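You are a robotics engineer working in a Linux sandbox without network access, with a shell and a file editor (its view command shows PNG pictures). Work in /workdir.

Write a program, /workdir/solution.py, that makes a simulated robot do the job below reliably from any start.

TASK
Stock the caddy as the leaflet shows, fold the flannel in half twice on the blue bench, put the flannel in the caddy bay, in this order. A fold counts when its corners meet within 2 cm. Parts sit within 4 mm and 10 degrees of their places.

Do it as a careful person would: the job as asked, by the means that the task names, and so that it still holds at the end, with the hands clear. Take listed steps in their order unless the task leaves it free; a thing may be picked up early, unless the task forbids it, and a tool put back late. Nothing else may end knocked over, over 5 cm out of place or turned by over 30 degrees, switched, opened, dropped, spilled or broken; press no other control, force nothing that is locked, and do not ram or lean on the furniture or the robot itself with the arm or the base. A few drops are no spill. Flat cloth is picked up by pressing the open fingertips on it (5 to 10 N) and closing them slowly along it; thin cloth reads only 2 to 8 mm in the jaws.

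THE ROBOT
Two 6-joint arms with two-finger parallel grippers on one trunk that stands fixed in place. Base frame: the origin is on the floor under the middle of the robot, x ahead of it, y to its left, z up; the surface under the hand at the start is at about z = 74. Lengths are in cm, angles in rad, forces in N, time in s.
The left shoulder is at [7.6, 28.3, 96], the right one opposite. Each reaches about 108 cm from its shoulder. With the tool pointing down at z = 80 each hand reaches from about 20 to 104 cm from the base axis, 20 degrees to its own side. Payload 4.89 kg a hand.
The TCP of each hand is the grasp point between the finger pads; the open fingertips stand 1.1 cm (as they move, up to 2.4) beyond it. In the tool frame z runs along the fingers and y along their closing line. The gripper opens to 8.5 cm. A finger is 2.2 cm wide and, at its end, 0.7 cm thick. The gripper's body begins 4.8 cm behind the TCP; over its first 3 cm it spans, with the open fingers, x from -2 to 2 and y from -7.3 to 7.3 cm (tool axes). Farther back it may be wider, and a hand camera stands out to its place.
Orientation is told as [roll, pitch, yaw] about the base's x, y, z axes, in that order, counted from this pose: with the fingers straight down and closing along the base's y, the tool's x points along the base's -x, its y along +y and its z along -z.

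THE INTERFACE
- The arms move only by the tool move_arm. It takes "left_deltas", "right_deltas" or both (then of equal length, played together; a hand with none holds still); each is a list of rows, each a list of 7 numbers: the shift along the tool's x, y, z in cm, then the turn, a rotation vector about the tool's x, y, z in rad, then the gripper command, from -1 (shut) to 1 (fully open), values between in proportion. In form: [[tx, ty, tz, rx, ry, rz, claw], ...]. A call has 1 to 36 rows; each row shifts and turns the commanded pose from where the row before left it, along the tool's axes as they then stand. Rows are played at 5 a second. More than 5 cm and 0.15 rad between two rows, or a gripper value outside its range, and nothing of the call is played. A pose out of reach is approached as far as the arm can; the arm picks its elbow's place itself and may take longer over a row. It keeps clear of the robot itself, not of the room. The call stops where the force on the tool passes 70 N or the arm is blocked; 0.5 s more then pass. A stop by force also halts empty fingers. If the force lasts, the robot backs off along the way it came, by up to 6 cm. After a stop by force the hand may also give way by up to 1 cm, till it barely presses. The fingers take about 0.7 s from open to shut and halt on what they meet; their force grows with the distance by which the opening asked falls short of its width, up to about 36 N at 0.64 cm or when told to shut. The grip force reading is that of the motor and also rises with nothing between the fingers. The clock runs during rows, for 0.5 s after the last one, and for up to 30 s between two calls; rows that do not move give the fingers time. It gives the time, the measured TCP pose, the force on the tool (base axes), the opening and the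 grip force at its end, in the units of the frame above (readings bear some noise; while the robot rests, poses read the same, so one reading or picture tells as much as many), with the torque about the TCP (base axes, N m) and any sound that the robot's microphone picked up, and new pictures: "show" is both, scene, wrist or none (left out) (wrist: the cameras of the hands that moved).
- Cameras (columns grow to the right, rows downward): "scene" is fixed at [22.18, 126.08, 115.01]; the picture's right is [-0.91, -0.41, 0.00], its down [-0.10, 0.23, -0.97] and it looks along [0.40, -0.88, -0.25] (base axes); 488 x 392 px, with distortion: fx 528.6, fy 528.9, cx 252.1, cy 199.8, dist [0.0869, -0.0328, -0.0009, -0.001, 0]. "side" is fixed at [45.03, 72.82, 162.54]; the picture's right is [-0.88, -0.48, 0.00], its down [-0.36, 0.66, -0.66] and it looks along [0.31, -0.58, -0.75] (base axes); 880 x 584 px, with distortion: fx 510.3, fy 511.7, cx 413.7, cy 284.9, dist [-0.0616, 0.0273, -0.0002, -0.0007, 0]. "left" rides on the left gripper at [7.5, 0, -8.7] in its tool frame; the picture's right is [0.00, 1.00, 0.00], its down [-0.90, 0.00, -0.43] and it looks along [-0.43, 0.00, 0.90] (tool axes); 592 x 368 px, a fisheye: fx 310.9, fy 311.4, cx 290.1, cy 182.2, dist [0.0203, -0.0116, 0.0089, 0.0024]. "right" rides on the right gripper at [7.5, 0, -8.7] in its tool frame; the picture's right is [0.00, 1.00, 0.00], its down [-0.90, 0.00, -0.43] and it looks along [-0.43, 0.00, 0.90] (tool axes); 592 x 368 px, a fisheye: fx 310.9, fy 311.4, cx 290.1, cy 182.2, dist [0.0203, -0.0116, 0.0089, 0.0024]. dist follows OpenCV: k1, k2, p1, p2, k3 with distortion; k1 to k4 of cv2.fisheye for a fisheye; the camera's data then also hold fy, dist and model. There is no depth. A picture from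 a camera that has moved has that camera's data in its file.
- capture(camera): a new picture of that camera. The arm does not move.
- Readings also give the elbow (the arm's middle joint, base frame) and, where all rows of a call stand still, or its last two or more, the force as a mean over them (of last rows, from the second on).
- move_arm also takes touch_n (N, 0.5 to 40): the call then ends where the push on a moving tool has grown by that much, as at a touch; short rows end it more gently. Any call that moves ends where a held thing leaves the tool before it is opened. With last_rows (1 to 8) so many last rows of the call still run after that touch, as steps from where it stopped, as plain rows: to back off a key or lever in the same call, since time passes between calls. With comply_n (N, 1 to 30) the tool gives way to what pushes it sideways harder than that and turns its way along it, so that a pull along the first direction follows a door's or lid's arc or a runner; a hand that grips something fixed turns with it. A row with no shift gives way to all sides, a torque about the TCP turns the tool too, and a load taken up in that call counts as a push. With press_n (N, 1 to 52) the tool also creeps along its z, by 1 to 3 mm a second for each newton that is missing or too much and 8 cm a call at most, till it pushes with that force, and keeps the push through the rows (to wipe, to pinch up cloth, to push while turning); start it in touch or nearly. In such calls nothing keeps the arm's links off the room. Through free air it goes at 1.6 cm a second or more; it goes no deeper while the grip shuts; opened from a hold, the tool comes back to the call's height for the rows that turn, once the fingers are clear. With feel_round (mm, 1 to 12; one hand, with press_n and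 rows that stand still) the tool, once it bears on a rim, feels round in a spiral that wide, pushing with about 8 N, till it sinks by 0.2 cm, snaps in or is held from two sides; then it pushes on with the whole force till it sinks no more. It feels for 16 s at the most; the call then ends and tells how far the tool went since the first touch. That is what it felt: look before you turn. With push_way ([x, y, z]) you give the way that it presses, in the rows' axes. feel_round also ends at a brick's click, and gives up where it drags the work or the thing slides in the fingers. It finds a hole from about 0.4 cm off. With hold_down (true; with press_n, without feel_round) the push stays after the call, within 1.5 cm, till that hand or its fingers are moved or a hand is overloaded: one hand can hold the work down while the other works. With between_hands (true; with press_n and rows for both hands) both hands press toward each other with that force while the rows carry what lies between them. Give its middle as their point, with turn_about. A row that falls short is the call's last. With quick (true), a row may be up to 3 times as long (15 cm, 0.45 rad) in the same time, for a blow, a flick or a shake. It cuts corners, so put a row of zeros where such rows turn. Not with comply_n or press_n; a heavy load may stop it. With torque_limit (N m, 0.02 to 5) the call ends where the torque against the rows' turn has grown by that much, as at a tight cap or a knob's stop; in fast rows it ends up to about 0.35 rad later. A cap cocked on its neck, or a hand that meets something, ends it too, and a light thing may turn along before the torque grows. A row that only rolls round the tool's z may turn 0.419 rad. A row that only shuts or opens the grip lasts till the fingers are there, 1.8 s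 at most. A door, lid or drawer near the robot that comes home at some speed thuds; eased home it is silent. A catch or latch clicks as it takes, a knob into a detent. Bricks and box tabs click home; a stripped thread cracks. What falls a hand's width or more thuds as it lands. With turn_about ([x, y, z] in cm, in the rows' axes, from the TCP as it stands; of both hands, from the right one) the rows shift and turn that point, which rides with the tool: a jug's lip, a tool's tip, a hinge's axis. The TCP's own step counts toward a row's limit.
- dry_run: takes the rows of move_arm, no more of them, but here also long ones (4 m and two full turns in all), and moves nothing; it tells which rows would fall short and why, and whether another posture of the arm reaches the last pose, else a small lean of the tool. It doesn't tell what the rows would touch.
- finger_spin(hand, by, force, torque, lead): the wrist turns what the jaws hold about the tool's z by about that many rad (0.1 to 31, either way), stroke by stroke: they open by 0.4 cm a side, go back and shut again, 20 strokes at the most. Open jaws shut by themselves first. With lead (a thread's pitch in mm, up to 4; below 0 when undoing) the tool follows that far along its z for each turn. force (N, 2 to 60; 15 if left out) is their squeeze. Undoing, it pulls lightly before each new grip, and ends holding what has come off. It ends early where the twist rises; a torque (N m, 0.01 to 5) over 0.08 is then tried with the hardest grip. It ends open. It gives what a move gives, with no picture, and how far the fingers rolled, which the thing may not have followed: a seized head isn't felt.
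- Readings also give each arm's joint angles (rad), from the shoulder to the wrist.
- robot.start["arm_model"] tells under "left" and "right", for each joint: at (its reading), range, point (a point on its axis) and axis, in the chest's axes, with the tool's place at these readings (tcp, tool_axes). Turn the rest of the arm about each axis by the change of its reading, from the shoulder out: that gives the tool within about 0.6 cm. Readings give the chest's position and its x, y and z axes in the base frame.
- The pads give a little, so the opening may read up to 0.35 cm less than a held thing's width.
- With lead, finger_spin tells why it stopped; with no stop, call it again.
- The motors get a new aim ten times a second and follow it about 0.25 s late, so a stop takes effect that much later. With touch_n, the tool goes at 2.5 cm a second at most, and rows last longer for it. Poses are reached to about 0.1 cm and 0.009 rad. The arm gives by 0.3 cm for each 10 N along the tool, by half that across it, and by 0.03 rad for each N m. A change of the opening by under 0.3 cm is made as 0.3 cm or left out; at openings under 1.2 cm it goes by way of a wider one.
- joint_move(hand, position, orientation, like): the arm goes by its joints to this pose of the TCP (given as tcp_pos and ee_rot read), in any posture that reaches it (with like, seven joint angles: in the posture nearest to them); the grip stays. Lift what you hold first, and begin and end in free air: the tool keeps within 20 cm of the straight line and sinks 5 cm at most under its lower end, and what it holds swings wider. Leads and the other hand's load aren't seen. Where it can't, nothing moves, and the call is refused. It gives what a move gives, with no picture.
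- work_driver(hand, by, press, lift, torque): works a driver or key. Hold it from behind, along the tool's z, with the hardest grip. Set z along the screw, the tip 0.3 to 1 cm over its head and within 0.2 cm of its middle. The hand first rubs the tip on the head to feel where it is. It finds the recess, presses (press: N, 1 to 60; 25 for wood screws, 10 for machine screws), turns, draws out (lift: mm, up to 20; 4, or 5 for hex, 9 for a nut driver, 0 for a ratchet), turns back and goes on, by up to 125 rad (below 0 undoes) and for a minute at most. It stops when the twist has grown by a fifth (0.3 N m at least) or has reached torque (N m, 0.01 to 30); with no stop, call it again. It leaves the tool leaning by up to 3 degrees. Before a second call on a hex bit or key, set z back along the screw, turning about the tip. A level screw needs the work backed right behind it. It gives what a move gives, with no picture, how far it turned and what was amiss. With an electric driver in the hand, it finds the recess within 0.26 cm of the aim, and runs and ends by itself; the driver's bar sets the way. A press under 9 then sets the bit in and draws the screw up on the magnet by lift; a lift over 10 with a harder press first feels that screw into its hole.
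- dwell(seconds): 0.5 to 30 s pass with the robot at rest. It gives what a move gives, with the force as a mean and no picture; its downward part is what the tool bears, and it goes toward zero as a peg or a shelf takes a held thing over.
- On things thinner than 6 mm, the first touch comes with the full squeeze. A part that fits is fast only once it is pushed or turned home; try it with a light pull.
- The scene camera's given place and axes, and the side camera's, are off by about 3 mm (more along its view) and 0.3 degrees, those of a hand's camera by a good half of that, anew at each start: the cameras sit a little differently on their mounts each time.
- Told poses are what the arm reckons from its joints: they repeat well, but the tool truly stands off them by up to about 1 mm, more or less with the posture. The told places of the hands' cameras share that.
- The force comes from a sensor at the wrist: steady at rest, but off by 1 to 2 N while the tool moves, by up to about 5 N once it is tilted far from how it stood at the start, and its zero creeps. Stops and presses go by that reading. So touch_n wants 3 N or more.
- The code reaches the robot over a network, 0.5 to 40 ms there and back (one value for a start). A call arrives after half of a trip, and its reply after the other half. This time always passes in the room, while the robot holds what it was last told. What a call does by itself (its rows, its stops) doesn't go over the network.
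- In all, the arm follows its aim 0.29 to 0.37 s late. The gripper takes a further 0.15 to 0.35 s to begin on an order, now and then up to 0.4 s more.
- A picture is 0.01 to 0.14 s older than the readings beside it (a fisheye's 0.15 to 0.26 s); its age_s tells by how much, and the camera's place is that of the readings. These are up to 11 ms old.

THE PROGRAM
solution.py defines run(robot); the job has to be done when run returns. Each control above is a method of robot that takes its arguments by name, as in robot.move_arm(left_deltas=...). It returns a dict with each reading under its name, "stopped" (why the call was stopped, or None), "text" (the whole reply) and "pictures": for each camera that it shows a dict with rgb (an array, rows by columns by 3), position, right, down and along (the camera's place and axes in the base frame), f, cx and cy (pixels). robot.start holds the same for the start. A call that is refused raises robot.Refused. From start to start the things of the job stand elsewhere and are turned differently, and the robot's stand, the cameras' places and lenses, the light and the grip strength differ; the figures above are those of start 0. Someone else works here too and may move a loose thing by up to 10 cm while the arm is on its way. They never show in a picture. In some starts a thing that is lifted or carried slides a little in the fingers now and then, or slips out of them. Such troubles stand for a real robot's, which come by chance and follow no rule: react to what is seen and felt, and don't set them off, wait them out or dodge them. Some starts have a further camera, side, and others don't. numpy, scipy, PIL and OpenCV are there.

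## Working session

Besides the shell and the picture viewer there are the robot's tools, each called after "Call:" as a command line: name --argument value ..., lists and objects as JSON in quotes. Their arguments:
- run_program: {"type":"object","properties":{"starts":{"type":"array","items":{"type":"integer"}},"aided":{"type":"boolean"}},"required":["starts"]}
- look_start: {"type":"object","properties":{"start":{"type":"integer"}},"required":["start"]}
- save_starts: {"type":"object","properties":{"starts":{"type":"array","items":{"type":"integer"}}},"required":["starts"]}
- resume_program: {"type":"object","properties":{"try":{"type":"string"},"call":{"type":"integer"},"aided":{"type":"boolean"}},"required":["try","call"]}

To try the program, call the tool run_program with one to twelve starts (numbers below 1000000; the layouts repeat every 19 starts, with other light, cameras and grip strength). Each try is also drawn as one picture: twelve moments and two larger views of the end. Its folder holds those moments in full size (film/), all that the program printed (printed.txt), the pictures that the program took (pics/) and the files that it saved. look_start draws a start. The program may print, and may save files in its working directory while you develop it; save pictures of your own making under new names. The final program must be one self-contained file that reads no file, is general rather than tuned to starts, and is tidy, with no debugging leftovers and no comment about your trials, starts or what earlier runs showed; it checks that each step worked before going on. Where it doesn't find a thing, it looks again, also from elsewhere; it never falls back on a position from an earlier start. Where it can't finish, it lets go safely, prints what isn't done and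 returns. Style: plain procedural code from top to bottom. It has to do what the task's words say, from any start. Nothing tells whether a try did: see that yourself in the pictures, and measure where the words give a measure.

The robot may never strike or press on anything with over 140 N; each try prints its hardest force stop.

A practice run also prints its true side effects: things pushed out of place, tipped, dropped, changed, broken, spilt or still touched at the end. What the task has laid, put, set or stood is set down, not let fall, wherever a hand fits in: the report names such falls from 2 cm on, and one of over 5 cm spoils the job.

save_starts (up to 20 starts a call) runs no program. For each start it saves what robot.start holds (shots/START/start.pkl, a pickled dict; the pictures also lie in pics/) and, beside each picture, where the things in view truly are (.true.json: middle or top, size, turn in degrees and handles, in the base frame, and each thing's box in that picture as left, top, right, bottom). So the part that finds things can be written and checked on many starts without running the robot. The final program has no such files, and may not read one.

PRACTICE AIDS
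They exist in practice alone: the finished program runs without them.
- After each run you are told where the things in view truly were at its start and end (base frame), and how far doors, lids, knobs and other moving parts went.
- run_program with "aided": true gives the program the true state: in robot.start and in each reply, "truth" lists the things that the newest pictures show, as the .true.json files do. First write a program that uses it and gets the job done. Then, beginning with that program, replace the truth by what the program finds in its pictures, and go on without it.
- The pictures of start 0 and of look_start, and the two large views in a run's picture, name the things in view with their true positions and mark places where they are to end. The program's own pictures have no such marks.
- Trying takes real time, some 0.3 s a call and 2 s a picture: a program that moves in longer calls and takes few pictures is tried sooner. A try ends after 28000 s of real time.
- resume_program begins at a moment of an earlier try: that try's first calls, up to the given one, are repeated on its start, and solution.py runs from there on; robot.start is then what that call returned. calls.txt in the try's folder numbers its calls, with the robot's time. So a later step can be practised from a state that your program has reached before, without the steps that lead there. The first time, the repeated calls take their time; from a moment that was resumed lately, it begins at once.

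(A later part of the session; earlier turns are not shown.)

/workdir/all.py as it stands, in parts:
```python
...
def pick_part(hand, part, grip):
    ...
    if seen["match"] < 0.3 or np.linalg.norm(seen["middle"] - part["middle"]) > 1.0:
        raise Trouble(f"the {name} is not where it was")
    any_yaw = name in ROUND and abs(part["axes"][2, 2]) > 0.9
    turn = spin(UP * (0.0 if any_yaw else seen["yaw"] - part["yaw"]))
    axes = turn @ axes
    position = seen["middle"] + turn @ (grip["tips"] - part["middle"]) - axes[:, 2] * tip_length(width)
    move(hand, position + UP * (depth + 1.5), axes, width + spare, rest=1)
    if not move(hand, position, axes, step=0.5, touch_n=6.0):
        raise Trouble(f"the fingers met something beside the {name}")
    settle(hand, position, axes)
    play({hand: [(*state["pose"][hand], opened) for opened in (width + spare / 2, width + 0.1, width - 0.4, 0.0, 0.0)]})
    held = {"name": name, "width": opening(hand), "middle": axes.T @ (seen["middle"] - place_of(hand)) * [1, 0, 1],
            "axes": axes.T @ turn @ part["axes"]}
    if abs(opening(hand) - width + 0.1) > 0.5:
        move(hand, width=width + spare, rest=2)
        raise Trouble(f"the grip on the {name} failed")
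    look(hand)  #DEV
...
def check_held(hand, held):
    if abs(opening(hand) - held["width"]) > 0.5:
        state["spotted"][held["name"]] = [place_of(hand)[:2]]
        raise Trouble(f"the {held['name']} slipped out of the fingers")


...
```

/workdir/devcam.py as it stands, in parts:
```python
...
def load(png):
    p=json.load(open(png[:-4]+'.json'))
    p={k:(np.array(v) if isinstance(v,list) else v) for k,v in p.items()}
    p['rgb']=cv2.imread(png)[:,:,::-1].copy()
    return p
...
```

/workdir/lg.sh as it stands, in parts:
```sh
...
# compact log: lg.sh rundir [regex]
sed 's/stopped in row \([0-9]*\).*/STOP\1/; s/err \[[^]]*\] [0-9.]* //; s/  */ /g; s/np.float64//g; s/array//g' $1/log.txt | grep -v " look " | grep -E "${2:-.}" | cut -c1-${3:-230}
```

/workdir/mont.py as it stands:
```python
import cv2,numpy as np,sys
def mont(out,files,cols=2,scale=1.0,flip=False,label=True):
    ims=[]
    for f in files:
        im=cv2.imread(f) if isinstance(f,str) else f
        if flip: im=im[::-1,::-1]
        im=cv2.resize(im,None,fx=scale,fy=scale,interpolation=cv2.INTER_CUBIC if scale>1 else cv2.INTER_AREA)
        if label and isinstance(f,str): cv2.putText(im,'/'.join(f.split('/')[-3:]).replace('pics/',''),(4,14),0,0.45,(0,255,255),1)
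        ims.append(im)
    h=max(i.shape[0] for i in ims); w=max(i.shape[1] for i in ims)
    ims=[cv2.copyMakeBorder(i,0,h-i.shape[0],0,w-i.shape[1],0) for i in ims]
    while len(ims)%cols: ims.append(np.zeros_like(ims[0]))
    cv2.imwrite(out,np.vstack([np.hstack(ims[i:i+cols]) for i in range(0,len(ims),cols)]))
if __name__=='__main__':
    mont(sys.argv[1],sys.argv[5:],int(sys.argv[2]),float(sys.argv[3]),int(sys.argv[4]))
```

Call:
run_program --starts '[20,21,22,23,24,25,26,27,28,29,30,31]' --aided true

```text
start 20: the program ran to its end; ended at 588 s after 340 calls; force stops 0; side effects: none; picture: runs/031_start20/film.png
truly, at the start (base frame, cm): cream jar middle [62.1, 40.6, 76.3], turned -107.0 degrees; welt brush middle [63.0, 31.6, 75.9], turned -71.0 degrees; suede eraser middle [87.3, 38.1, 75.7], turned -105.0 degrees; white dauber middle [64.5, 19.8, 76.9], turned 90.0 degrees; red dauber middle [76.9, 3.0, 76.9], turned 136.0 degrees; flannel middle [87.3, 19.4, 76.3], its own corners [[94.9, 27.5, 76.5], [90.5, 17.7, 74.1], [92.4, 9.9, 77.1], [80.1, 23.9, 74.1]], 26% lying open; blue bench top [89.7, -4.7, 74.0], turned -90.0 degrees; caddy bay top [81.2, -38.2, 74.5], turned -90.0 degrees; dauber block middle [62.2, 12.3, 75.0], turned -90.0 degrees; shine caddy middle [77.4, -38.2, 75.5], turned -90.0 degrees
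truly, at the end (base frame, cm): cream jar middle [66.0, -30.4, 76.8], turned -122.0 degrees; welt brush middle [67.7, -39.3, 76.4], turned -90.0 degrees; suede eraser middle [64.0, -39.4, 76.2], turned -90.0 degrees; white dauber middle [64.1, -46.9, 77.3], turned 63.0 degrees; red dauber middle [67.8, -46.9, 77.3], turned 117.0 degrees; flannel middle [75.7, 3.2, 74.8], its own corners [[71.6, 12.2, 74.6], [72.5, 12.8, 74.1], [77.6, -3.8, 76.8], [75.2, 15.5, 74.1]], 27% lying open; blue bench top [89.7, -4.7, 74.0], turned -90.0 degrees; caddy bay top [81.2, -38.2, 74.5], turned -90.0 degrees; dauber block middle [62.2, 12.3, 75.0], turned -90.0 degrees; leaflet middle [105.8, -23.7, 87.3], turned -95.0 degrees; shine caddy middle [77.4, -38.2, 75.5], turned -90.0 degrees

start 21: the program ran to its end; ended at 625 s after 322 calls; force stops 0; side effects: none; picture: runs/031_start21/film.png
truly, at the start (base frame, cm): cream jar middle [74.0, 41.1, 76.3], turned -98.0 degrees; welt brush middle [63.6, 42.3, 75.9], turned 80.0 degrees; suede eraser middle [84.0, 29.5, 75.7], turned 106.0 degrees; white dauber middle [64.5, 23.6, 76.9], turned -138.0 degrees; red dauber middle [72.5, 29.5, 76.9], turned 75.0 degrees; flannel middle [85.1, 15.5, 75.8], its own corners [[93.5, 23.2, 75.6], [88.7, 13.6, 74.1], [84.8, 4.0, 79.2], [77.6, 22.0, 74.1]], 28% lying open; blue bench top [89.7, -9.7, 74.0], turned -90.0 degrees; caddy bay top [81.2, -43.2, 74.5], turned -90.0 degrees; shine caddy middle [77.4, -43.2, 75.5], turned -90.0 degrees; dauber block middle [62.2, 7.3, 75.0], turned -90.0 degrees; laces middle [67.2, 66.5, 74.9], turned -85.0 degrees; nail tin middle [77.2, 66.5, 74.8], turned -90.0 degrees
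truly, at the end (base frame, cm): cream jar middle [66.0, -35.4, 76.8], turned -172.0 degrees; welt brush middle [61.3, -13.8, 75.9], turned 1.0 degrees; suede eraser middle [84.0, 29.5, 75.7], turned 106.0 degrees; white dauber middle [64.5, 23.6, 76.9], turned -138.0 degrees; red dauber middle [72.5, 29.5, 76.9], turned 75.0 degrees; flannel middle [89.7, 9.7, 74.5], its own corners [[83.1, 16.5, 74.1], [98.3, -3.0, 74.1], [72.3, 3.6, 74.1], [85.8, 27.1, 75.0]], 61% lying open; blue bench top [89.7, -9.7, 74.0], turned -90.0 degrees; caddy bay top [81.2, -43.2, 74.5], turned -90.0 degrees; leaflet middle [108.8, -32.5, 87.3], turned -85.0 degrees; shine caddy middle [77.4, -43.2, 75.5], turned -90.0 degrees; dauber block middle [62.2, 7.3, 75.0], turned -90.0 degrees; nail tin middle [77.2, 66.5, 74.8], turned -90.0 degrees

start 22: the program ran to its end; ended at 1006 s after 486 calls; force stops 0; side effects: none; picture: runs/031_start22/film.png
truly, at the start (base frame, cm): cream jar middle [83.5, 7.5, 76.3], turned 99.0 degrees; welt brush middle [75.2, 29.7, 75.9], turned -81.0 degrees; suede eraser middle [92.1, 49.5, 75.7], turned -81.0 degrees; white dauber middle [68.5, 35.9, 76.9], turned -30.0 degrees; red dauber middle [73.5, 3.4, 76.9], turned 169.0 degrees; flannel middle [94.5, 20.1, 76.0], its own corners [[104.7, 25.0, 75.9], [98.3, 17.6, 74.1], [93.8, 11.4, 78.2], [89.0, 27.5, 74.1]], 26% lying open; blue bench top [94.7, -4.7, 74.0], turned -90.0 degrees; caddy bay top [86.2, -38.2, 74.5], turned -90.0 degrees; dauber block middle [67.2, 12.3, 75.0], turned -90.0 degrees; shine caddy middle [82.4, -38.2, 75.5], turned -90.0 degrees; laces middle [72.2, 71.5, 74.9], turned -85.0 degrees
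truly, at the end (base frame, cm): cream jar middle [70.9, -30.3, 76.8], turned 68.0 degrees; welt brush middle [72.8, -39.3, 76.4], turned -90.0 degrees; suede eraser middle [68.9, -39.2, 76.2], turned -90.0 degrees; white dauber middle [69.0, -46.8, 77.3], turned -58.0 degrees; red dauber middle [72.7, -46.8, 77.3], turned 178.0 degrees; flannel middle [88.2, 27.6, 74.5], its own corners [[70.2, 21.2, 74.8], [79.4, 14.7, 74.8], [95.1, 42.3, 74.1], [91.7, 41.8, 74.1]], 58% lying open; blue bench top [94.7, -4.7, 74.0], turned -90.0 degrees; caddy bay top [86.2, -38.2, 74.5], turned -90.0 degrees; dauber block middle [67.2, 12.3, 75.0], turned -90.0 degrees; spool middle [92.7, 71.5, 75.1], turned -90.0 degrees; nail tin middle [82.2, 71.5, 74.8], turned -90.0 degrees; heel middle [92.7, 81.0, 74.8], turned -82.0 degrees; laces middle [72.2, 71.5, 74.9], turned -85.0 degrees; leaflet middle [111.2, -29.1, 87.3], turned -92.0 degrees; dubbin tin middle [82.2, 81.0, 74.8], turned -90.0 degrees
truly, parts that move: spares box inner wall turns from 90 (shut) to 0 (open) degrees: -0 at the start, -0 to -0 on the way, -0 at the end

start 23: the program ran to its end; ended at 1032 s after 555 calls; force stops 0; side effects: dauber red on the floor; picture: runs/031_start23/film.png
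truly, at the start (base frame, cm): cream jar middle [60.6, 37.2, 76.3], turned -109.0 degrees; welt brush middle [63.4, 51.7, 75.9], turned 100.0 degrees; suede eraser middle [59.9, 30.1, 75.7], turned -11.0 degrees; white dauber middle [54.0, 32.8, 76.9], turned 168.0 degrees; red dauber middle [69.7, 10.2, 76.9], turned -156.0 degrees; flannel middle [80.0, 24.9, 75.9], its own corners [[85.8, 33.2, 74.2], [84.4, 22.4, 74.1], [79.9, 13.1, 77.9], [73.2, 30.7, 74.1]], 31% lying open; blue bench top [84.7, 0.3, 74.0], turned -90.0 degrees; caddy bay top [76.2, -33.2, 74.5], turned -90.0 degrees; shine caddy middle [72.4, -33.2, 75.5], turned -90.0 degrees; dauber block middle [57.2, 17.3, 75.0], turned -90.0 degrees
truly, at the end (base frame, cm): cream jar middle [60.9, -25.5, 76.8], turned -96.0 degrees; welt brush middle [62.6, -34.4, 76.4], turned 90.0 degrees; suede eraser middle [58.9, -34.4, 76.2], turned -90.0 degrees; white dauber middle [59.0, -41.9, 77.3], turned 100.0 degrees; red dauber middle [81.7, 5.8, 1.1], turned -69.0 degrees; flannel middle [85.2, 6.0, 74.6], its own corners [[82.9, -13.9, 76.2], [74.1, 9.7, 76.3], [96.5, 23.4, 74.1], [71.3, 9.9, 75.2]], 50% lying open; blue bench top [84.7, 0.3, 74.0], turned -90.0 degrees; caddy bay top [76.2, -33.2, 74.5], turned -90.0 degrees; leaflet middle [105.3, -22.9, 87.3], turned -91.0 degrees; shine caddy middle [72.4, -33.2, 75.5], turned -90.0 degrees; dauber block middle [57.2, 17.3, 75.0], turned -90.0 degrees

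start 24: the program ran to its end; ended at 924 s after 442 calls; force stops 0; side effects: none; picture: runs/031_start24/film.png
truly, at the start (base frame, cm): cream jar middle [73.0, 40.6, 76.3], turned 112.0 degrees; welt brush middle [60.1, 1.9, 75.9], turned 171.0 degrees; suede eraser middle [59.6, 38.3, 75.7], turned -129.0 degrees; white dauber middle [66.2, 10.3, 76.9], turned 159.0 degrees; red dauber middle [52.3, 36.2, 76.9], turned -95.0 degrees; flannel middle [83.3, 26.8, 76.0], its own corners [[90.0, 32.5, 78.1], [88.4, 26.2, 74.1], [89.1, 18.3, 76.2], [75.2, 30.9, 74.1]], 26% lying open; blue bench top [84.7, 0.3, 74.0], turned -90.0 degrees; caddy bay top [76.2, -33.2, 74.5], turned -90.0 degrees; shine caddy middle [72.4, -33.2, 75.5], turned -90.0 degrees; dauber block middle [57.2, 17.3, 75.0], turned -90.0 degrees; leaflet middle [100.9, -26.1, 87.3], turned -91.0 degrees; laces middle [62.2, 76.5, 74.9], turned -85.0 degrees
truly, at the end (base frame, cm): cream jar middle [60.9, -25.4, 76.8], turned 97.0 degrees; welt brush middle [62.8, -34.2, 76.4], turned 90.0 degrees; suede eraser middle [59.0, -34.3, 76.2], turned 90.0 degrees; white dauber middle [59.1, -41.7, 77.3], turned 144.0 degrees; red dauber middle [62.8, -41.8, 77.3], turned -110.0 degrees; flannel middle [91.0, 14.7, 75.1], its own corners [[76.5, 9.0, 75.8], [78.0, 6.2, 74.8], [101.4, 25.8, 74.1], [100.4, 20.0, 77.1]], 29% lying open; blue bench top [84.7, 0.3, 74.0], turned -90.0 degrees; caddy bay top [76.2, -33.2, 74.5], turned -90.0 degrees; dauber block middle [57.2, 17.3, 75.0], turned -90.0 degrees; leaflet middle [100.9, -26.1, 87.3], turned -91.0 degrees; shine caddy middle [72.4, -33.2, 75.5], turned -90.0 degrees

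start 25: the program ran to its end; ended at 969 s after 535 calls; force stops 0; side effects: none; picture: runs/031_start25/film.png
truly, at the start (base frame, cm): cream jar middle [61.9, 23.5, 76.3], turned 81.0 degrees; welt brush middle [71.7, 7.5, 75.9], turned -86.0 degrees; suede eraser middle [69.4, 33.1, 75.7], turned -92.0 degrees; white dauber middle [57.4, 17.6, 76.9], turned -110.0 degrees; red dauber middle [72.5, 24.5, 76.9], turned 42.0 degrees; flannel middle [87.5, 13.2, 76.1], its own corners [[98.3, 15.6, 75.4], [91.2, 10.2, 74.1], [84.6, 0.2, 74.1], [81.8, 19.6, 74.1]], 26% lying open; blue bench top [89.7, -9.7, 74.0], turned -90.0 degrees; caddy bay top [81.2, -43.2, 74.5], turned -90.0 degrees; dauber block middle [62.2, 7.3, 75.0], turned -90.0 degrees; shine caddy middle [77.4, -43.2, 75.5], turned -90.0 degrees; laces middle [67.2, 66.5, 74.9], turned -85.0 degrees; nail tin middle [77.2, 66.5, 74.8], turned -90.0 degrees
truly, at the end (base frame, cm): cream jar middle [65.9, -35.3, 76.8], turned 36.0 degrees; welt brush middle [67.8, -44.2, 76.4], turned -90.0 degrees; suede eraser middle [63.8, -44.3, 76.2], turned 90.0 degrees; white dauber middle [64.0, -51.8, 77.3], turned 32.0 degrees; red dauber middle [67.8, -51.8, 77.3], turned 39.0 degrees; flannel middle [78.2, 26.5, 74.2], its own corners [[57.1, 22.5, 74.3], [78.5, 11.5, 74.3], [100.2, 30.9, 74.1], [75.9, 47.7, 74.8]], 96% lying open; blue bench top [89.7, -9.7, 74.0], turned -90.0 degrees; caddy bay top [81.2, -43.2, 74.5], turned -90.0 degrees; dauber block middle [62.2, 7.3, 75.0], turned -90.0 degrees; nail tin middle [77.2, 66.5, 74.8], turned -90.0 degrees; laces middle [67.2, 66.5, 74.9], turned -85.0 degrees; glue middle [67.2, 76.0, 74.9], turned -85.0 degrees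; spares box inner wall middle [77.2, 87.6, 74.1], turned to -0.0 degrees (shut 90.0, open 0.0)
truly, parts that move: spares box inner wall turns from 90 (shut) to 0 (open) degrees: -0 at the start, -0 to -0 on the way, -0 at the end

start 26: the program ran to its end; ended at 986 s after 515 calls; force stops 0; side effects: none; picture: runs/031_start26/film.png
truly, at the start (base frame, cm): cream jar middle [71.7, 31.9, 76.3], turned -10.0 degrees; welt brush middle [84.9, 39.0, 75.9], turned 157.0 degrees; suede eraser middle [76.8, 23.5, 75.7], turned 119.0 degrees; white dauber middle [63.7, 17.5, 76.9], turned 159.0 degrees; red dauber middle [74.8, 0.1, 76.9], turned -2.0 degrees; flannel middle [87.9, 21.2, 76.1], its own corners [[97.9, 24.9, 74.1], [88.8, 18.2, 74.1], [86.0, 8.7, 76.6], [83.3, 29.4, 74.1]], 26% lying open; blue bench top [94.7, -9.7, 74.0], turned -90.0 degrees; caddy bay top [86.2, -43.2, 74.5], turned -90.0 degrees; laces middle [72.2, 66.5, 74.9], turned -85.0 degrees; nail tin middle [82.2, 66.5, 74.8], turned -90.0 degrees; dauber block middle [67.2, 7.3, 75.0], turned -90.0 degrees; glue middle [72.2, 76.0, 74.9], turned -85.0 degrees; shine caddy middle [82.4, -43.2, 75.5], turned -90.0 degrees; spool middle [92.7, 66.5, 75.1], turned -90.0 degrees
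truly, at the end (base frame, cm): cream jar middle [70.9, -35.4, 76.8], turned -28.0 degrees; welt brush middle [72.8, -44.2, 76.4], turned 90.0 degrees; suede eraser middle [71.6, -5.7, 75.0], turned 144.0 degrees; white dauber middle [63.7, 17.5, 76.9], turned 159.0 degrees; red dauber middle [74.1, -8.9, 75.0], turned -16.0 degrees; flannel middle [83.1, -3.5, 74.8], its own corners [[76.3, -9.9, 74.1], [77.7, -9.8, 76.5], [77.4, -9.5, 77.2], [77.4, -8.0, 74.2]], 24% lying open; blue bench top [94.7, -9.7, 74.0], turned -90.0 degrees; caddy bay top [86.2, -43.2, 74.5], turned -90.0 degrees; dauber block middle [67.2, 7.3, 75.0], turned -90.0 degrees; shine caddy middle [82.4, -43.2, 75.5], turned -90.0 degrees; leaflet middle [112.4, -36.3, 87.3], turned -99.0 degrees

start 27: the program ran to its end; ended at 1032 s after 596 calls; force stops 0; side effects: none; picture: runs/031_start27/film.png
truly, at the start (base frame, cm): cream jar middle [67.7, 43.4, 76.3], turned -145.0 degrees; welt brush middle [75.2, 26.8, 75.9], turned 54.0 degrees; suede eraser middle [73.6, 16.8, 75.7], turned 122.0 degrees; white dauber middle [69.3, 36.3, 76.9], turned -148.0 degrees; red dauber middle [80.8, 6.7, 76.9], turned -4.0 degrees; flannel middle [90.1, 20.0, 76.0], its own corners [[94.3, 29.5, 78.3], [93.5, 19.3, 74.1], [95.7, 9.3, 76.7], [80.7, 25.1, 74.1]], 28% lying open; blue bench top [94.7, -9.7, 74.0], turned -90.0 degrees; caddy bay top [86.2, -43.2, 74.5], turned -90.0 degrees; dauber block middle [67.2, 7.3, 75.0], turned -90.0 degrees
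truly, at the end (base frame, cm): cream jar middle [70.9, -35.3, 76.8], turned 176.0 degrees; welt brush middle [72.7, -44.3, 76.4], turned -90.0 degrees; suede eraser middle [69.0, -44.3, 76.2], turned 90.0 degrees; white dauber middle [69.1, -51.9, 77.3], turned 21.0 degrees; red dauber middle [72.8, -51.8, 77.3], turned -32.0 degrees; flannel middle [68.8, 23.3, 73.8], its own corners [[59.0, 20.4, 61.8], [68.5, 12.2, 74.1], [90.0, 24.8, 74.1], [67.1, 38.5, 74.1]], 61% lying open; blue bench top [94.7, -9.7, 74.0], turned -90.0 degrees; caddy bay top [86.2, -43.2, 74.5], turned -90.0 degrees; dauber block middle [67.2, 7.4, 75.0], turned -90.0 degrees; laces middle [72.2, 66.5, 74.9], turned -85.0 degrees; nail tin middle [82.2, 66.5, 74.8], turned -90.0 degrees; glue middle [72.2, 76.0, 74.9], turned -85.0 degrees; spool middle [92.7, 66.5, 75.1], turned -90.0 degrees; dubbin tin middle [82.2, 76.0, 74.8], turned -90.0 degrees
truly, parts that move: spares box inner wall turns from 90 (shut) to 0 (open) degrees: -0 at the start, -0 to -0 on the way, -0 at the end

start 28: the program ran to its end; ended at 1056 s after 517 calls; force stops 0; side effects: none; picture: runs/031_start28/film.png
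truly, at the start (base frame, cm): cream jar middle [65.2, 29.0, 76.3], turned 39.0 degrees; welt brush middle [73.1, 39.5, 75.9], turned 27.0 degrees; suede eraser middle [57.9, 31.7, 75.7], turned -102.0 degrees; white dauber middle [79.3, 9.2, 76.9], turned 35.0 degrees; red dauber middle [68.2, -7.9, 76.9], turned -130.0 degrees; flannel middle [86.3, 23.2, 76.1], its own corners [[92.9, 29.4, 78.8], [91.1, 21.8, 74.1], [91.5, 14.9, 75.9], [81.9, 28.7, 74.1]], 23% lying open; blue bench top [89.7, -4.7, 74.0], turned -90.0 degrees; caddy bay top [81.2, -38.2, 74.5], turned -90.0 degrees; dauber block middle [62.2, 12.3, 75.0], turned -90.0 degrees; shine caddy middle [77.4, -38.2, 75.5], turned -90.0 degrees
truly, at the end (base frame, cm): cream jar middle [66.0, -30.5, 76.8], turned 24.0 degrees; welt brush middle [67.8, -39.3, 76.4], turned -90.0 degrees; suede eraser middle [63.9, -39.4, 76.2], turned -90.0 degrees; white dauber middle [64.1, -46.8, 77.3], turned 20.0 degrees; red dauber middle [67.9, -46.9, 77.3], turned -124.0 degrees; flannel middle [77.6, 31.1, 74.2], its own corners [[78.7, 9.0, 74.1], [56.4, 27.7, 74.8], [76.1, 53.2, 74.8], [98.9, 35.4, 74.1]], 97% lying open; blue bench top [89.7, -4.7, 74.0], turned -90.0 degrees; caddy bay top [81.2, -38.2, 74.5], turned -90.0 degrees; dauber block middle [62.2, 12.3, 75.0], turned -90.0 degrees; nail tin middle [77.2, 71.5, 74.8], turned -90.0 degrees; laces middle [67.2, 71.5, 74.9], turned -85.0 degrees; spool middle [87.7, 71.5, 75.1], turned -90.0 degrees; glue middle [67.2, 81.0, 74.9], turned -85.0 degrees; spares box inner wall middle [77.2, 92.6, 74.1], turned to -0.0 degrees (shut 90.0, open 0.0)
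truly, parts that move: spares box inner wall turns from 90 (shut) to 0 (open) degrees: -0 at the start, -0 to -0 on the way, -0 at the end

start 29: the program ran to its end; ended at 583 s after 356 calls; force stops 0; side effects: suede gum on the floor; picture: runs/031_start29/film.png
truly, at the start (base frame, cm): cream jar middle [76.1, 26.5, 76.3], turned -112.0 degrees; welt brush middle [93.3, 42.0, 75.9], turned -109.0 degrees; suede eraser middle [87.9, -5.7, 75.7], turned -96.0 degrees; white dauber middle [74.0, 34.4, 76.9], turned -23.0 degrees; red dauber middle [75.0, 41.5, 76.9], turned -130.0 degrees; flannel middle [100.8, 19.8, 76.0], its own corners [[107.1, 28.5, 74.8], [103.4, 18.8, 74.1], [105.1, 10.9, 78.0], [92.0, 23.8, 74.1]], 26% lying open; blue bench top [99.7, -4.7, 74.0], turned -90.0 degrees; caddy bay top [91.2, -38.2, 74.5], turned -90.0 degrees; dauber block middle [72.2, 12.3, 75.0], turned -90.0 degrees; shine caddy middle [87.4, -38.2, 75.5], turned -90.0 degrees
truly, at the end (base frame, cm): cream jar middle [75.9, -30.3, 76.8], turned -123.0 degrees; welt brush middle [77.7, -39.2, 76.4], turned 90.0 degrees; suede eraser middle [-27.4, 60.4, 1.7], turned 85.0 degrees; white dauber middle [79.9, 31.2, 75.1], turned -133.0 degrees; red dauber middle [75.0, 41.5, 76.9], turned -130.0 degrees; flannel middle [85.7, 4.6, 74.9], its own corners [[83.6, 16.4, 74.9], [89.0, -4.8, 76.4], [82.2, 14.1, 74.1], [80.5, 13.9, 74.4]], 28% lying open; blue bench top [99.7, -4.7, 74.0], turned -90.0 degrees; caddy bay top [91.2, -38.2, 74.5], turned -90.0 degrees; dauber block middle [72.2, 12.3, 75.0], turned -90.0 degrees; shine caddy middle [87.4, -38.2, 75.5], turned -90.0 degrees

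start 30: the program ran to its end; ended at 823 s after 457 calls; force stops 0; side effects: none; picture: runs/031_start30/film.png
truly, at the start (base frame, cm): cream jar middle [69.5, 34.5, 76.3], turned 0.0 degrees; welt brush middle [61.8, 40.8, 75.9], turned 126.0 degrees; suede eraser middle [65.4, 21.4, 75.7], turned -23.0 degrees; white dauber middle [58.0, 27.9, 76.9], turned -78.0 degrees; red dauber middle [56.6, 53.5, 76.9], turned 106.0 degrees; flannel middle [85.2, 24.9, 76.1], its own corners [[85.9, 33.8, 74.1], [89.0, 23.2, 74.3], [90.4, 15.9, 74.2], [79.7, 31.1, 75.9]], 23% lying open; blue bench top [84.7, 0.3, 74.0], turned -90.0 degrees; caddy bay top [76.2, -33.2, 74.5], turned -90.0 degrees; dauber block middle [57.2, 17.3, 75.0], turned -90.0 degrees; shine caddy middle [72.4, -33.2, 75.5], turned -90.0 degrees
truly, at the end (base frame, cm): cream jar middle [61.0, -25.5, 76.8], turned -16.0 degrees; welt brush middle [62.8, -34.2, 76.4], turned 90.0 degrees; suede eraser middle [59.0, -34.3, 76.2], turned -91.0 degrees; white dauber middle [59.0, -41.8, 77.3], turned -93.0 degrees; red dauber middle [62.8, -41.8, 77.3], turned 77.0 degrees; flannel middle [74.6, 8.9, 74.8], its own corners [[76.3, 5.4, 74.3], [71.1, 17.6, 75.1], [71.7, 18.6, 74.1], [74.4, 19.3, 74.1]], 26% lying open; blue bench top [84.7, 0.3, 74.0], turned -90.0 degrees; caddy bay top [76.2, -33.2, 74.5], turned -90.0 degrees; dauber block middle [57.2, 17.3, 75.0], turned -90.0 degrees; shine caddy middle [72.4, -33.2, 75.5], turned -90.0 degrees

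start 31: the program ran to its end; ended at 720 s after 409 calls; force stops 0; side effects: none; picture: runs/031_start31/film.png
truly, at the start (base frame, cm): cream jar middle [82.1, 41.7, 76.3], turned -75.0 degrees; welt brush middle [79.6, 30.9, 75.9], turned -62.0 degrees; suede eraser middle [72.0, 43.8, 75.7], turned 2.0 degrees; white dauber middle [87.6, -0.6, 76.9], turned 46.0 degrees; red dauber middle [72.1, 35.3, 76.9], turned -24.0 degrees; flannel middle [95.7, 25.9, 76.2], its own corners [[101.2, 37.0, 74.7], [100.4, 25.5, 74.2], [103.0, 15.5, 76.3], [86.1, 30.2, 74.1]], 28% lying open; blue bench top [99.7, 0.3, 74.0], turned -90.0 degrees; caddy bay top [91.2, -33.2, 74.5], turned -90.0 degrees; dauber block middle [72.2, 17.3, 75.0], turned -90.0 degrees
truly, at the end (base frame, cm): cream jar middle [75.9, -25.6, 76.8], turned -159.0 degrees; welt brush middle [77.6, -34.4, 76.4], turned 90.0 degrees; suede eraser middle [74.3, -34.5, 77.0], turned 90.0 degrees; white dauber middle [86.4, -10.6, 75.1], turned -82.0 degrees; red dauber middle [72.1, 35.3, 76.9], turned -24.0 degrees; flannel middle [78.3, -1.1, 74.5], its own corners [[85.4, -16.5, 74.8], [85.8, -17.0, 74.2], [85.0, 15.4, 74.4], [84.3, 14.7, 74.4]], 49% lying open; blue bench top [99.7, 0.3, 74.0], turned -90.0 degrees; caddy bay top [91.1, -33.2, 74.5], turned -90.0 degrees
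```

```bash
cd /workdir; head -1 runs/031_start20/log.txt | cut -c1-100; for s in 20 21 22 23 24 25 26 27 28 29 30 31; do echo "== $s: $(grep -E "TROUBLE|DROPPED|STOCKFAIL|CRASH|ROUND 0" runs/031_start$s/log.txt | sed '/ROUND 0/,$d' | sed 's/^\[[0-9]*|\([0-9]*\)|[0-9]*\]/\1/; s/TROUBLE the//; s/ out of the fingers//; s/fingers met something beside the/met/' | tr '\n' ';' | cut -c1-900)"; done
```

```text
[0|0|0] cwd /workdir/runs/031_start20 20
== 20: 25  jar slipped;98  brush is not where it was;
== 21: 50 DROPPED jar;50  jar slipped;110  brush slipped;139  brush is not in sight;142 STOCKFAIL the brush is not in sight;
== 22: 64  brush is not where it was;
== 23: 50 DROPPED jar;50  jar slipped;118 DROPPED brush;118  brush slipped;216 DROPPED eraser;216  eraser slipped;280 DROPPED white dauber;280  white dauber slipped;320  red dauber slipped;372 DROPPED red dauber;372  red dauber slipped;395  red dauber is not in sight;398 STOCKFAIL the red dauber is not in sight;
== 24: 
== 25: 30 DROPPED jar;30  jar slipped;73  grip on the brush failed;93 DROPPED brush;93  brush slipped;190 DROPPED eraser;190  eraser slipped;268 DROPPED white dauber;268  white dauber slipped;372 DROPPED red dauber;372  red dauber slipped;
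== 26: 20  jar is not where it was;202  eraser is not in sight;205 STOCKFAIL the eraser is not in sight;
== 27: 44  jar slipped;64 DROPPED jar;64  jar slipped;93  jar is not where it was;158 DROPPED brush;158  brush slipped;175  brush slipped;254 DROPPED eraser;254  eraser slipped;319 DROPPED white dauber;319  white dauber slipped;434 DROPPED red dauber;434  red dauber slipped;
== 28: 75  brush slipped;83  brush is not where it was;
== 29: 20  jar is not where it was;59 DROPPED jar;59  jar slipped;121 DROPPED brush;121  brush slipped;173  brush slipped;216 DROPPED eraser;216  eraser slipped;245  eraser is not in sight;248 STOCKFAIL the eraser is not in sight;
== 30: 
== 31: 48 DROPPED jar;48  jar slipped;80  brush is not where it was;121 DROPPED brush;121  brush slipped;186 DROPPED eraser;186  eraser slipped;195  eraser is not where it was;202  eraser is not where it was;237  white dauber is out of reach;242  white dauber is out of reach;247  white dauber is out of reach;252  white dauber is out of reach;257  white dauber is out of reach;262  white dauber is out of reach;265 STOCKFAIL the white dauber is out of reach;
```

```bash
cd /workdir; g(){ awk -F'|' -v a=$2 -v b=$3 '$2>=a && $2<=b' runs/031_start$1/log.txt | sed 's/stopped in row \([0-9]*\)[^:]*: \(.\{25\}\).*/STOP\1 \2/; s/err \[[^]]*\] [0-9.]* //; s/ M \[[^]]*\]//; s/  */ /g; s/np.float64//g; s/array//g; s/^\[[0-9]*|\([0-9]*\)|[0-9]*\]/\1/' | grep -v " look " | grep -E "${4:-.}" | cut -c1-${5:-170}; }; declare -f g > g.sh; g 21 106 142; echo; g 26 130 205 "close|grip|preg|held|set down|spotted|STOP|TROU|insert|proud"
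```

```text
106 mv right [64.23 -8.15 81.79] ypl [0. 0. 0.] F [-0.5, -0.3, 0.7] w 4.44 0.2 
107 mv right [64.23 -8.15 79.12] ypl [0. 0. 0.] F [0.0, -0.5, 0.5] w 4.44 0.1 {'touch_n': 6.0} 
108 mv right [64.23 -8.16 79.12] ypl [0. 0. 0.] F [-0.2, -0.6, 0.8] w 2.27 25.2 
110 mv right [64.22 -8.17 86.58] ypl [ 0. -0. -0.] F [-0.4, -0.2, -0.3] w 0.0 20.7 STOP4 the held thing left the t
110 TROUBLE the brush slipped out of the fingers
113 mv right [64.23 -8.16 88.01] ypl [ 0. 0. -0.] F [0.0, -0.2, 0.3] w 0.0 21.1 
114 mv right [64.22 -8.16 90.07] ypl [ 0.53 0. -0. ] F [-0.1, -0.3, 0.5] w 8.5 0.1 
115 close brush None
116 mv left [ 63.52 26.96 117.29] ypl [-0. -0. 0.] F [1.0, 1.1, -0.2] w 8.5 0.1 
116 mv right [ 63.62 -27.03 117.29] ypl [ 0. -0. -0.] F [-0.4, -0.7, 0.7] w 8.5 0.1 
119 mv left [ 79.49 21.1 111.38] ypl [0. 0. 0.] F [-0.5, 1.1, -0.2] w 8.5 0.0 
119 mv right [ 79.49 -21.02 111.26] ypl [ 0. -0. -0.] F [-0.4, -0.2, 1.2] w 8.5 0.1 
121 spotted brush [(([103.75, -46.87, 75.9 ]), (0.34))]
122 mv left [ 45.92 49.88 103.77] ypl [-0. 0. -0.] F [0.0, 0.4, -0.1] w 8.5 0.1 
123 mv right [ 98.88 -46.63 89.21] ypl [-0.05 0.3 -0.01] F [0.0, -0.9, 0.1] w 8.5 0.0 
124 close brush None
125 mv left [ 63.46 27.13 117.42] ypl [0. 0. 0.] F [-0.3, 0.5, -0.1] w 8.5 0.1 
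125 mv right [ 63.48 -26.96 117.31] ypl [-0. 0. -0.] F [-0.1, -0.1, 0.6] w 8.5 0.0 
128 mv left [ 79.54 20.99 111.33] ypl [0. 0. 0.] F [0.1, 1.1, -0.6] w 8.5 0.0 
128 mv right [ 79.51 -20.96 111.22] ypl [ 0. -0. 0.01] F [-0.5, -0.9, 0.4] w 8.5 0.0 
130 spotted brush [(([105.57, -47.89, 75.9 ]), (0.28))]
131 mv left [ 45.97 49.97 103.84] ypl [-0. 0. -0.] F [0.5, -0.1, -0.6] w 8.5 0.1 
132 mv right [100.72 -47.92 89.38] ypl [-0.06 0.3 -0.02] F [0.7, -0.8, -0.2] w 8.5 0.1 
133 close brush None
134 mv left [ 63.49 27.07 117.44] ypl [0. 0. 0.] F [0.6, 0.4, -0.3] w 8.5 0.0 
134 mv right [ 63.43 -26.86 117.2 ] ypl [-0. 0. -0.] F [-0.4, -0.7, 0.1] w 8.5 0.2 
137 mv left [ 79.56 20.95 111.38] ypl [0. 0. 0.] F [0.1, 0.6, 0.4] w 8.5 0.1 
137 mv right [ 79.53 -20.98 111.28] ypl [ 0. -0. -0.] F [-0.4, -0.4, 0.7] w 8.5 0.1 
139 spotted brush [(([105.25, -25.29, 78.5 ]), (0.11)), (([103.56, -46.82, 75.9 ]), (0.31))]
139 TROUBLE the brush is not in sight
142 mv right [ 79.54 -20.98 111.24] ypl [ 0. 0. -0.] F [-0.1, -0.6, 0.9] w 8.5 0.1 
142 STOCKFAIL the brush is not in sight

132 mv right [ 72.66 -44.11 81.31] ypl [-1.57 0. 0. ] F [-0.2, -0.4, 0.6] w 2.29 36.4 STOP5 the force on the tool cha
132 insert brush [-0.16 0. ] sunk 0.12
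139 mv right [ 72.69 -44.29 79.65] ypl [-1.57 -0. 0. ] F [-0.2, -0.3, 0.7] w 2.29 36.7 STOP14 the force on the tool cha
139 insert brush [-0.08 -0.14] sunk 1.78
143 mv right [ 72.79 -44.23 80.61] ypl [-1.57 -0. 0. ] F [-0.5, 0.4, 0.7] w 0.0 30.3 STOP11 the force on the tool cha
143 proud brush -0.07
147 close eraser (([76.84, 23.33, 75.7 ]), (0.53), ([0., 0., 1.]))
147 grip -2.89 [0.52 0. 0. ] [76.84 23.33 76.2 ] 4.8 1.2 [0. 0. 1.]
149 pregrasp eraser [77. 23.44 75.7 ] 2.097 0.63 first [76.84 23.33 75.7 ] 2.091
158 held 4.84 [ 0.04 -0. 2.67]
161 mv left [69.31 -7.48 78.98] ypl [ 0. -0. -0.] F [-0.1, 0.4, 1.4] w 4.63 36.3 STOP6 the force on the tool cha
161 set down at [69.25 -7.5 ] [0.02 0.02 0.61] [0. 0. 0.] -0.1
166 close eraser (([68.7 , -6.66, 76.4 ]), (0.36), ([-1., 0., 0.]))
172 spotted eraser [(([69.11, -7.73, 75.7 ]), (0.09)), (([69.16, -6.07, 76.4 ]), (0.05)), (([68.82, -7.74, 75.7 ]), (0.15)), (([68.96, -5.87, 76.4 ]), (0.04))]
175 close eraser (([69.07, -6.36, 75.7 ]), (0.29), ([0., 0., 1.]))
177 close eraser (([68.72, -6.62, 76.4 ]), (0.33), ([-1., 0., 0.]))
179 close eraser (([69. , -6.7, 75.7]), (0.31), ([0., 0., 1.]))
181 close eraser (([69.02, -6.67, 75.7 ]), (0.31), ([0., 0., 1.]))
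187 spotted eraser [(([69.17, -7.79, 75.7 ]), (0.07)), (([69.12, -6.19, 76.4 ]), (0.04)), (([68.81, -7.71, 75.7 ]), (0.18)), (([68.91, -5.87, 76.4 ]), (0.04))]
190 close eraser (([69.07, -6.41, 75.7 ]), (0.29), ([0., 0., 1.]))
192 close eraser (([68.65, -6.66, 76.4 ]), (0.35), ([-1., 0., 0.]))
194 close eraser (([68.96, -6.68, 75.7 ]), (0.3), ([0., 0., 1.]))
196 close eraser (([69.01, -6.64, 75.7 ]), (0.3), ([0., 0., 1.]))
202 spotted eraser [(([69.13, -7.86, 75.7 ]), (0.09)), (([69.1 , -6.32, 76.4 ]), (0.05)), (([68.86, -7.49, 75.7 ]), (0.15)), (([68.93, -5.92, 76.4 ]), (0.03))]
202 TROUBLE the eraser is not in sight
```

```bash
cd /workdir; cat > sv.py <<'EOF'
import sys,pickle,cv2,numpy as np,glob
from mont import mont
# sv.py cols scale RUN:n,n RUN:n ...   shows pictures by call number
ims=[]
for a in sys.argv[3:]:
    d,ns=a.split(':')
    for n in ns.split(','):
        p=pickle.load(open(f'runs/{d}/v{int(n):04d}.pkl','rb'))[0]
        i=cv2.convertScaleAbs(np.ascontiguousarray(np.asarray(p['rgb'])[:,:,::-1]),alpha=1.3); cv2.putText(i,d[-7:]+':'+n,(4,18),0,0.65,(0,255,255),2); ims.append(i)
mont('v/a.png',ims,int(sys.argv[1]),float(sys.argv[2]))
EOF
ls runs/031_start26/v01[4-6]* runs/031_start31/v0{19,2[0-4]}* runs/031_start21/v01[01]* | xargs -n1 basename | tr '\n' ' '; python3 sv.py 3 0.7 031_start21:111,115,118 031_start26:147,149,157,160,166 031_start31:237 2>&1 | tail -1
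```

```text
v0103.pkl v0105.pkl v0109.pkl v0111.pkl v0115.pkl v0117.pkl v0118.pkl v0147.pkl v0149.pkl v0157.pkl v0160.pkl v0166.pkl v0168.pkl v0169.pkl v0191.pkl v0193.pkl v0195.pkl v0196.pkl v0200.pkl v0202.pkl v0203.pkl v0207.pkl v0209.pkl v0217.pkl v0220.pkl v0222.pkl v0235.pkl v0237.pkl v0238.pkl v0242.pkl v0243.pkl v0247.pkl v0248.pkl 
```

View /workdir/v/a.png

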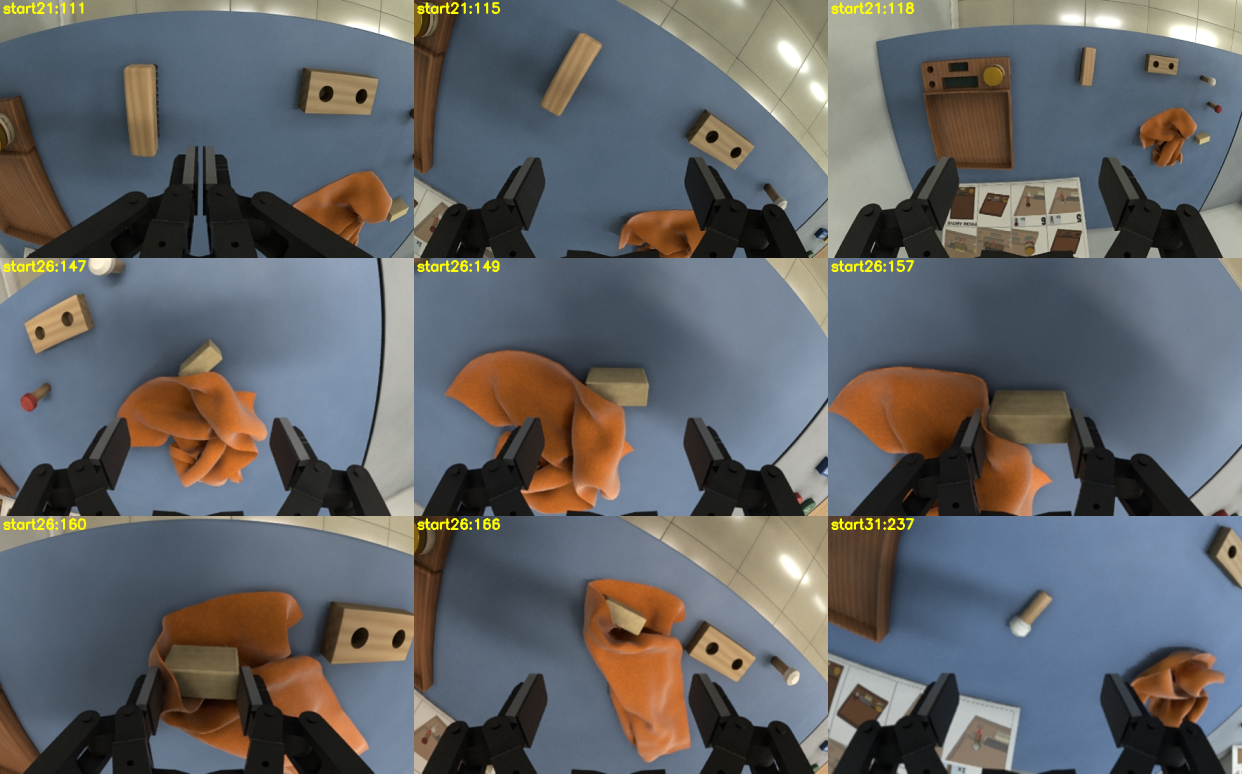

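```bash
cd /workdir; . ./g.sh; g 31 186 243 "close|grip|preg|held|set down|spotted|STOP|TROU|insert|proud"; echo; g 29 150 225 "close|grip|preg|held|set down|STOP|TROU|insert|proud|DROP"; echo; for s in 20 22 28; do g $s 0 110 "pregrasp brush"; done; grep -h "proud" runs/031_start*/log.txt | awk '{print $3,$NF}' | sort | awk '{a[$1]=a[$1]" "$2} END{for(k in a)print k,a[k]}'; grep -h "insert" runs/031_start*/log.txt | grep -v "\[0. 0.\] sunk 1" | cut -c1-80 | awk '{print $2,$3}' | sort | uniq -c
```

```text
186 TROUBLE the eraser slipped out of the fingers
191 close eraser (([87.45, -3.13, 75.7 ]), (0.57), ([0., 0., 1.]))
193 close eraser (([87.48, -3.01, 75. ]), (0.85), ([0., 1., 0.]))
193 grip 3.6 [0.17 0.59 0.1 ] [86.61 -3.16 74.87] 4.8 2.0 [ 0. -0. -1.]
195 pregrasp eraser [88.95 -2.86 75. ] 1.746 0.74 first [87.48 -3.01 75. ] 1.744
195 TROUBLE the eraser is not where it was
200 close eraser (([87.45, -2.98, 75. ]), (0.85), ([0., 1., 0.]))
200 grip 3.6 [0.18 0.59 0.11] [86.58 -3.13 74.87] 4.8 2.0 [-0. 0. -1.]
202 pregrasp eraser [88.92 -2.86 75. ] 1.747 0.75 first [87.45 -2.98 75. ] 1.747
202 TROUBLE the eraser is not where it was
207 close eraser (([87.04, -3.23, 75.7 ]), (0.81), ([0., 0., 1.]))
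207 grip 3.09 [0.16 0. 0. ] [87.04 -3.23 76.2 ] 4.8 2.0 True
209 pregrasp eraser [87.03 -3.22 75.7 ] 1.727 0.78 first [87.04 -3.23 75.7 ] 1.727
218 held 4.65 [ 0.04 -0. 2.72]
226 mv right [ 73.99 -34.54 79.9 ] ypl [0.01 0. 0. ] F [1.0, 1.0, 0.3] w 4.65 27.6 STOP9 the force on the tool cha
226 insert eraser [0. 0.] sunk 0.82
230 mv right [ 73.89 -34.5 80.69] ypl [ 0. 0.01 -0. ] F [0.7, 0.9, 1.2] w 0.0 20.8 STOP10 the force on the tool cha
230 proud eraser 0.41
232 mv right [ 73.89 -34.52 80.7 ] ypl [ 0.01 0.01 -0. ] F [0.1, 1.1, 3.1] w 0.0 21.3 STOP11 the force on the tool cha
232 proud eraser 0.42
235 close white dauber (([92. , -4.7 , 75.05]), (0.75), ([-1. , 0. , 0.1]))
237 close white dauber (([91.93, -4.67, 75.05]), (0.73), ([-1. , 0. , 0.1]))
237 TROUBLE the white dauber is out of reach
242 close white dauber (([91.93, -4.67, 75.05]), (0.74), ([-1. , 0. , 0.1]))
242 TROUBLE the white dauber is out of reach

155 held 2.6 [ 0.8 -0. 4.72]
158 set down at [73.5 -2.25] [ 0.05 -0.01 -0.57] [ 2.88 0.94 -0.25] -0.61
162 close brush (([73.53, -2.15, 75.9 ]), (0.67), ([0., 0., 1.]))
162 grip 3.03 [-0.27 0. 0. ] [73.53 -2.15 76.7 ] 2.4 2.0 True
164 pregrasp brush [73.59 -2.12 75.9 ] -0.266 0.72 first [73.53 -2.15 75.9 ] -0.269
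173 mv right [73.53 -2.13 87.22] ypl [-0.26 0. 0.01] F [-0.2, 0.4, -0.1] w 1.24 0.0 STOP5 the held thing left the t
173 TROUBLE the brush slipped out of the fingers
178 close brush (([73.5 , -1.97, 75.9 ]), (0.67), ([0., 0., 1.]))
178 grip 3.03 [-0.26 0. 0. ] [73.5 -1.97 76.7 ] 2.4 2.0 True
180 pregrasp brush [73.56 -1.94 75.9 ] -0.256 0.72 first [73.5 -1.97 75.9 ] -0.263
186 held 2.28 [ 0.01 -0. 3.23]
196 mv right [ 77.73 -39.18 79.64] ypl [-1.57 -0. 0. ] F [-0.4, 0.1, 0.7] w 2.28 22.4 STOP13 the force on the tool cha
196 insert brush [0. 0.] sunk 1.79
200 mv right [ 77.8 -39.21 80.7 ] ypl [-1.57 -0. 0. ] F [-0.4, 0.4, 1.5] w 0.0 18.3 STOP12 the force on the tool cha
200 proud brush 0.01
203 close eraser (([87.87, -5.55, 75.7 ]), (0.83), ([0., 0., 1.]))
203 grip 3.05 [-0.11 0. 0. ] [87.87 -5.55 76.2 ] 4.8 2.0 True
205 pregrasp eraser [87.94 -5.56 75.7 ] 1.467 0.89 first [87.87 -5.55 75.7 ] 1.463
214 held 4.64 [-0. 0. 2.65]
216 DROPPED eraser
216 TROUBLE the eraser slipped out of the fingers
221 close eraser None

80 pregrasp brush [63.17 31.49 75.9 ] 1.898 0.74 first [63.17 31.5 75.9 ] 1.9
98 pregrasp brush [65.35 -3.46 75.9 ] 2.389 -0.39 first [64.43 -2.65 75.9 ] 2.353
107 pregrasp brush [59.01 -9.12 75.9 ] 2.374 0.73 first [58.94 -9.08 75.9 ] 2.375
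64 pregrasp brush [74.48 30.95 75.9 ] 1.746 -0.3 first [74.79 29.64 75.9 ] 1.739
73 pregrasp brush [70.06 28.68 75.9 ] 1.802 0.73 first [69.7 28.37 75.9 ] 1.806
90 pregrasp brush [68.96 -2.47 75.9 ] 1.841 0.75 first [68.95 -2.37 75.9 ] 1.841
68 pregrasp brush [73.17 39.3 75.9 ] 0.472 0.69 first [73.1 39.4 75.9] 0.472
83 pregrasp brush [65.28 -2.11 75.9 ] 0.311 -0.37 first [64.26 -2.63 75.9 ] 0.274
93 pregrasp brush [60.36 1.54 75.9 ] 0.264 0.7 first [60.15 1.73 75.9 ] 0.264
jar  -0.0 -0.01 -0.01 -0.01 -0.02 -0.03 -0.07 0.0 0.01 0.01 0.03 0.06
eraser  -0.01 -0.02 -0.03 -0.03 -0.03 0.02 0.04 0.06 0.41 0.42
red  -0.06 -0.06 -0.1 -0.1 -0.11 -0.12 -0.13
white  -0.05 -0.07 -0.08 -0.09 -0.1 -0.1 -0.11 -0.13
brush  -0.01 -0.01 -0.02 -0.04 -0.07 0.01 0.01 0.01 0.02 0.04 0.05
     18 insert brush
      1 insert eraser
      3 insert white
```

```bash
cd /workdir; . ./g.sh; grep "insert" runs/031_start*/log.txt | grep -v "\[0. 0.\] sunk 1" | sed 's/runs.031_start//; s/.log.txt:[^ ]*//' | tr '\n' ';' | sed 's/insert //g; s/  */ /g'; echo; python3 - <<'EOF'
import pickle
for n in (191,193,195,200,207,209,217,220):
    T=pickle.load(open(f'runs/031_start31/v{n:04d}.pkl','rb'))[5]
    print(n,[{k:v for k,v in t.items() if k not in('name','box')} for t in T if 'eraser' in t['name']])
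EOF
g 26 100 133 "preg|held|again|insert|look"; python3 sv.py 3 0.7 031_start31:191,193,195,207,209,217
```

```text
24 brush [0. 0.] sunk 0.09;24 brush [0.16 0. ] sunk 0.12;24 brush [0.08 0.14] sunk 0.13;24 brush [-0.08 0.14] sunk 0.14;24 brush [-0.16 0. ] sunk 0.12;24 brush [-0.08 -0.14] sunk 1.83;26 brush [0. 0.] sunk 0.09;26 brush [0.16 0. ] sunk 0.08;26 brush [0.08 0.14] sunk 0.08;26 brush [-0.08 0.14] sunk 0.12;26 brush [-0.16 0. ] sunk 0.12;26 brush [-0.08 -0.14] sunk 1.78;28 white dauber [0. 0.] sunk 0.33;28 white dauber [0.16 0. ] sunk 0.32;28 white dauber [0.08 0.14] sunk 1.89;30 brush [0. 0.] sunk 0.09;30 brush [0.16 0. ] sunk 0.1;30 brush [0.08 0.14] sunk 0.11;30 brush [-0.08 0.14] sunk 0.2;30 brush [-0.16 0. ] sunk 0.26;30 brush [-0.08 -0.14] sunk 1.75;31 eraser [0. 0.] sunk 0.82;
191 [{'centre': [87.2, -3.0, 75.7], 'size': [4.8, 2.0, 3.4], 'yaw': 98.0, 'tilt': 118, 'foot_top_z': [74.0, 77.4]}]
193 [{'centre': [87.2, -3.0, 75.7], 'size': [4.8, 2.0, 3.4], 'yaw': 98.0, 'tilt': 118, 'foot_top_z': [74.0, 77.4]}]
195 [{'centre': [87.2, -3.0, 75.7], 'size': [4.8, 2.0, 3.4], 'yaw': 98.0, 'tilt': 118, 'foot_top_z': [74.0, 77.4]}]
200 [{'centre': [87.2, -3.0, 75.7], 'size': [4.8, 2.0, 3.4], 'yaw': 98.0, 'tilt': 118, 'foot_top_z': [74.0, 77.4]}]
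207 [{'centre': [87.2, -3.0, 75.7], 'size': [4.8, 2.0, 3.4], 'yaw': 98.0, 'tilt': 118, 'foot_top_z': [74.0, 77.4]}]
209 [{'centre': [87.2, -3.0, 75.7], 'size': [4.8, 2.0, 3.4], 'yaw': 98.0, 'tilt': 118, 'foot_top_z': [74.0, 77.4]}]
217 [{'centre': [87.2, -3.0, 75.7], 'size': [4.8, 2.0, 3.4], 'yaw': 98.0, 'tilt': 118, 'foot_top_z': [74.0, 77.4]}]
220 [{'centre': [78.5, -34.4, 83.5], 'size': [4.8, 2.0, 3.4], 'yaw': 90.0, 'tilt': 118, 'foot_top_z': [81.8, 85.2]}]
100 caddy again [-0. 0.02 0. 0. ] 77.0
104 insert brush [0. 0.] sunk 0.09
111 insert brush [0.16 0. ] sunk 0.08
118 insert brush [0.08 0.14] sunk 0.08
125 insert brush [-0.08 0.14] sunk 0.12
132 insert brush [-0.16 0. ] sunk 0.12
```

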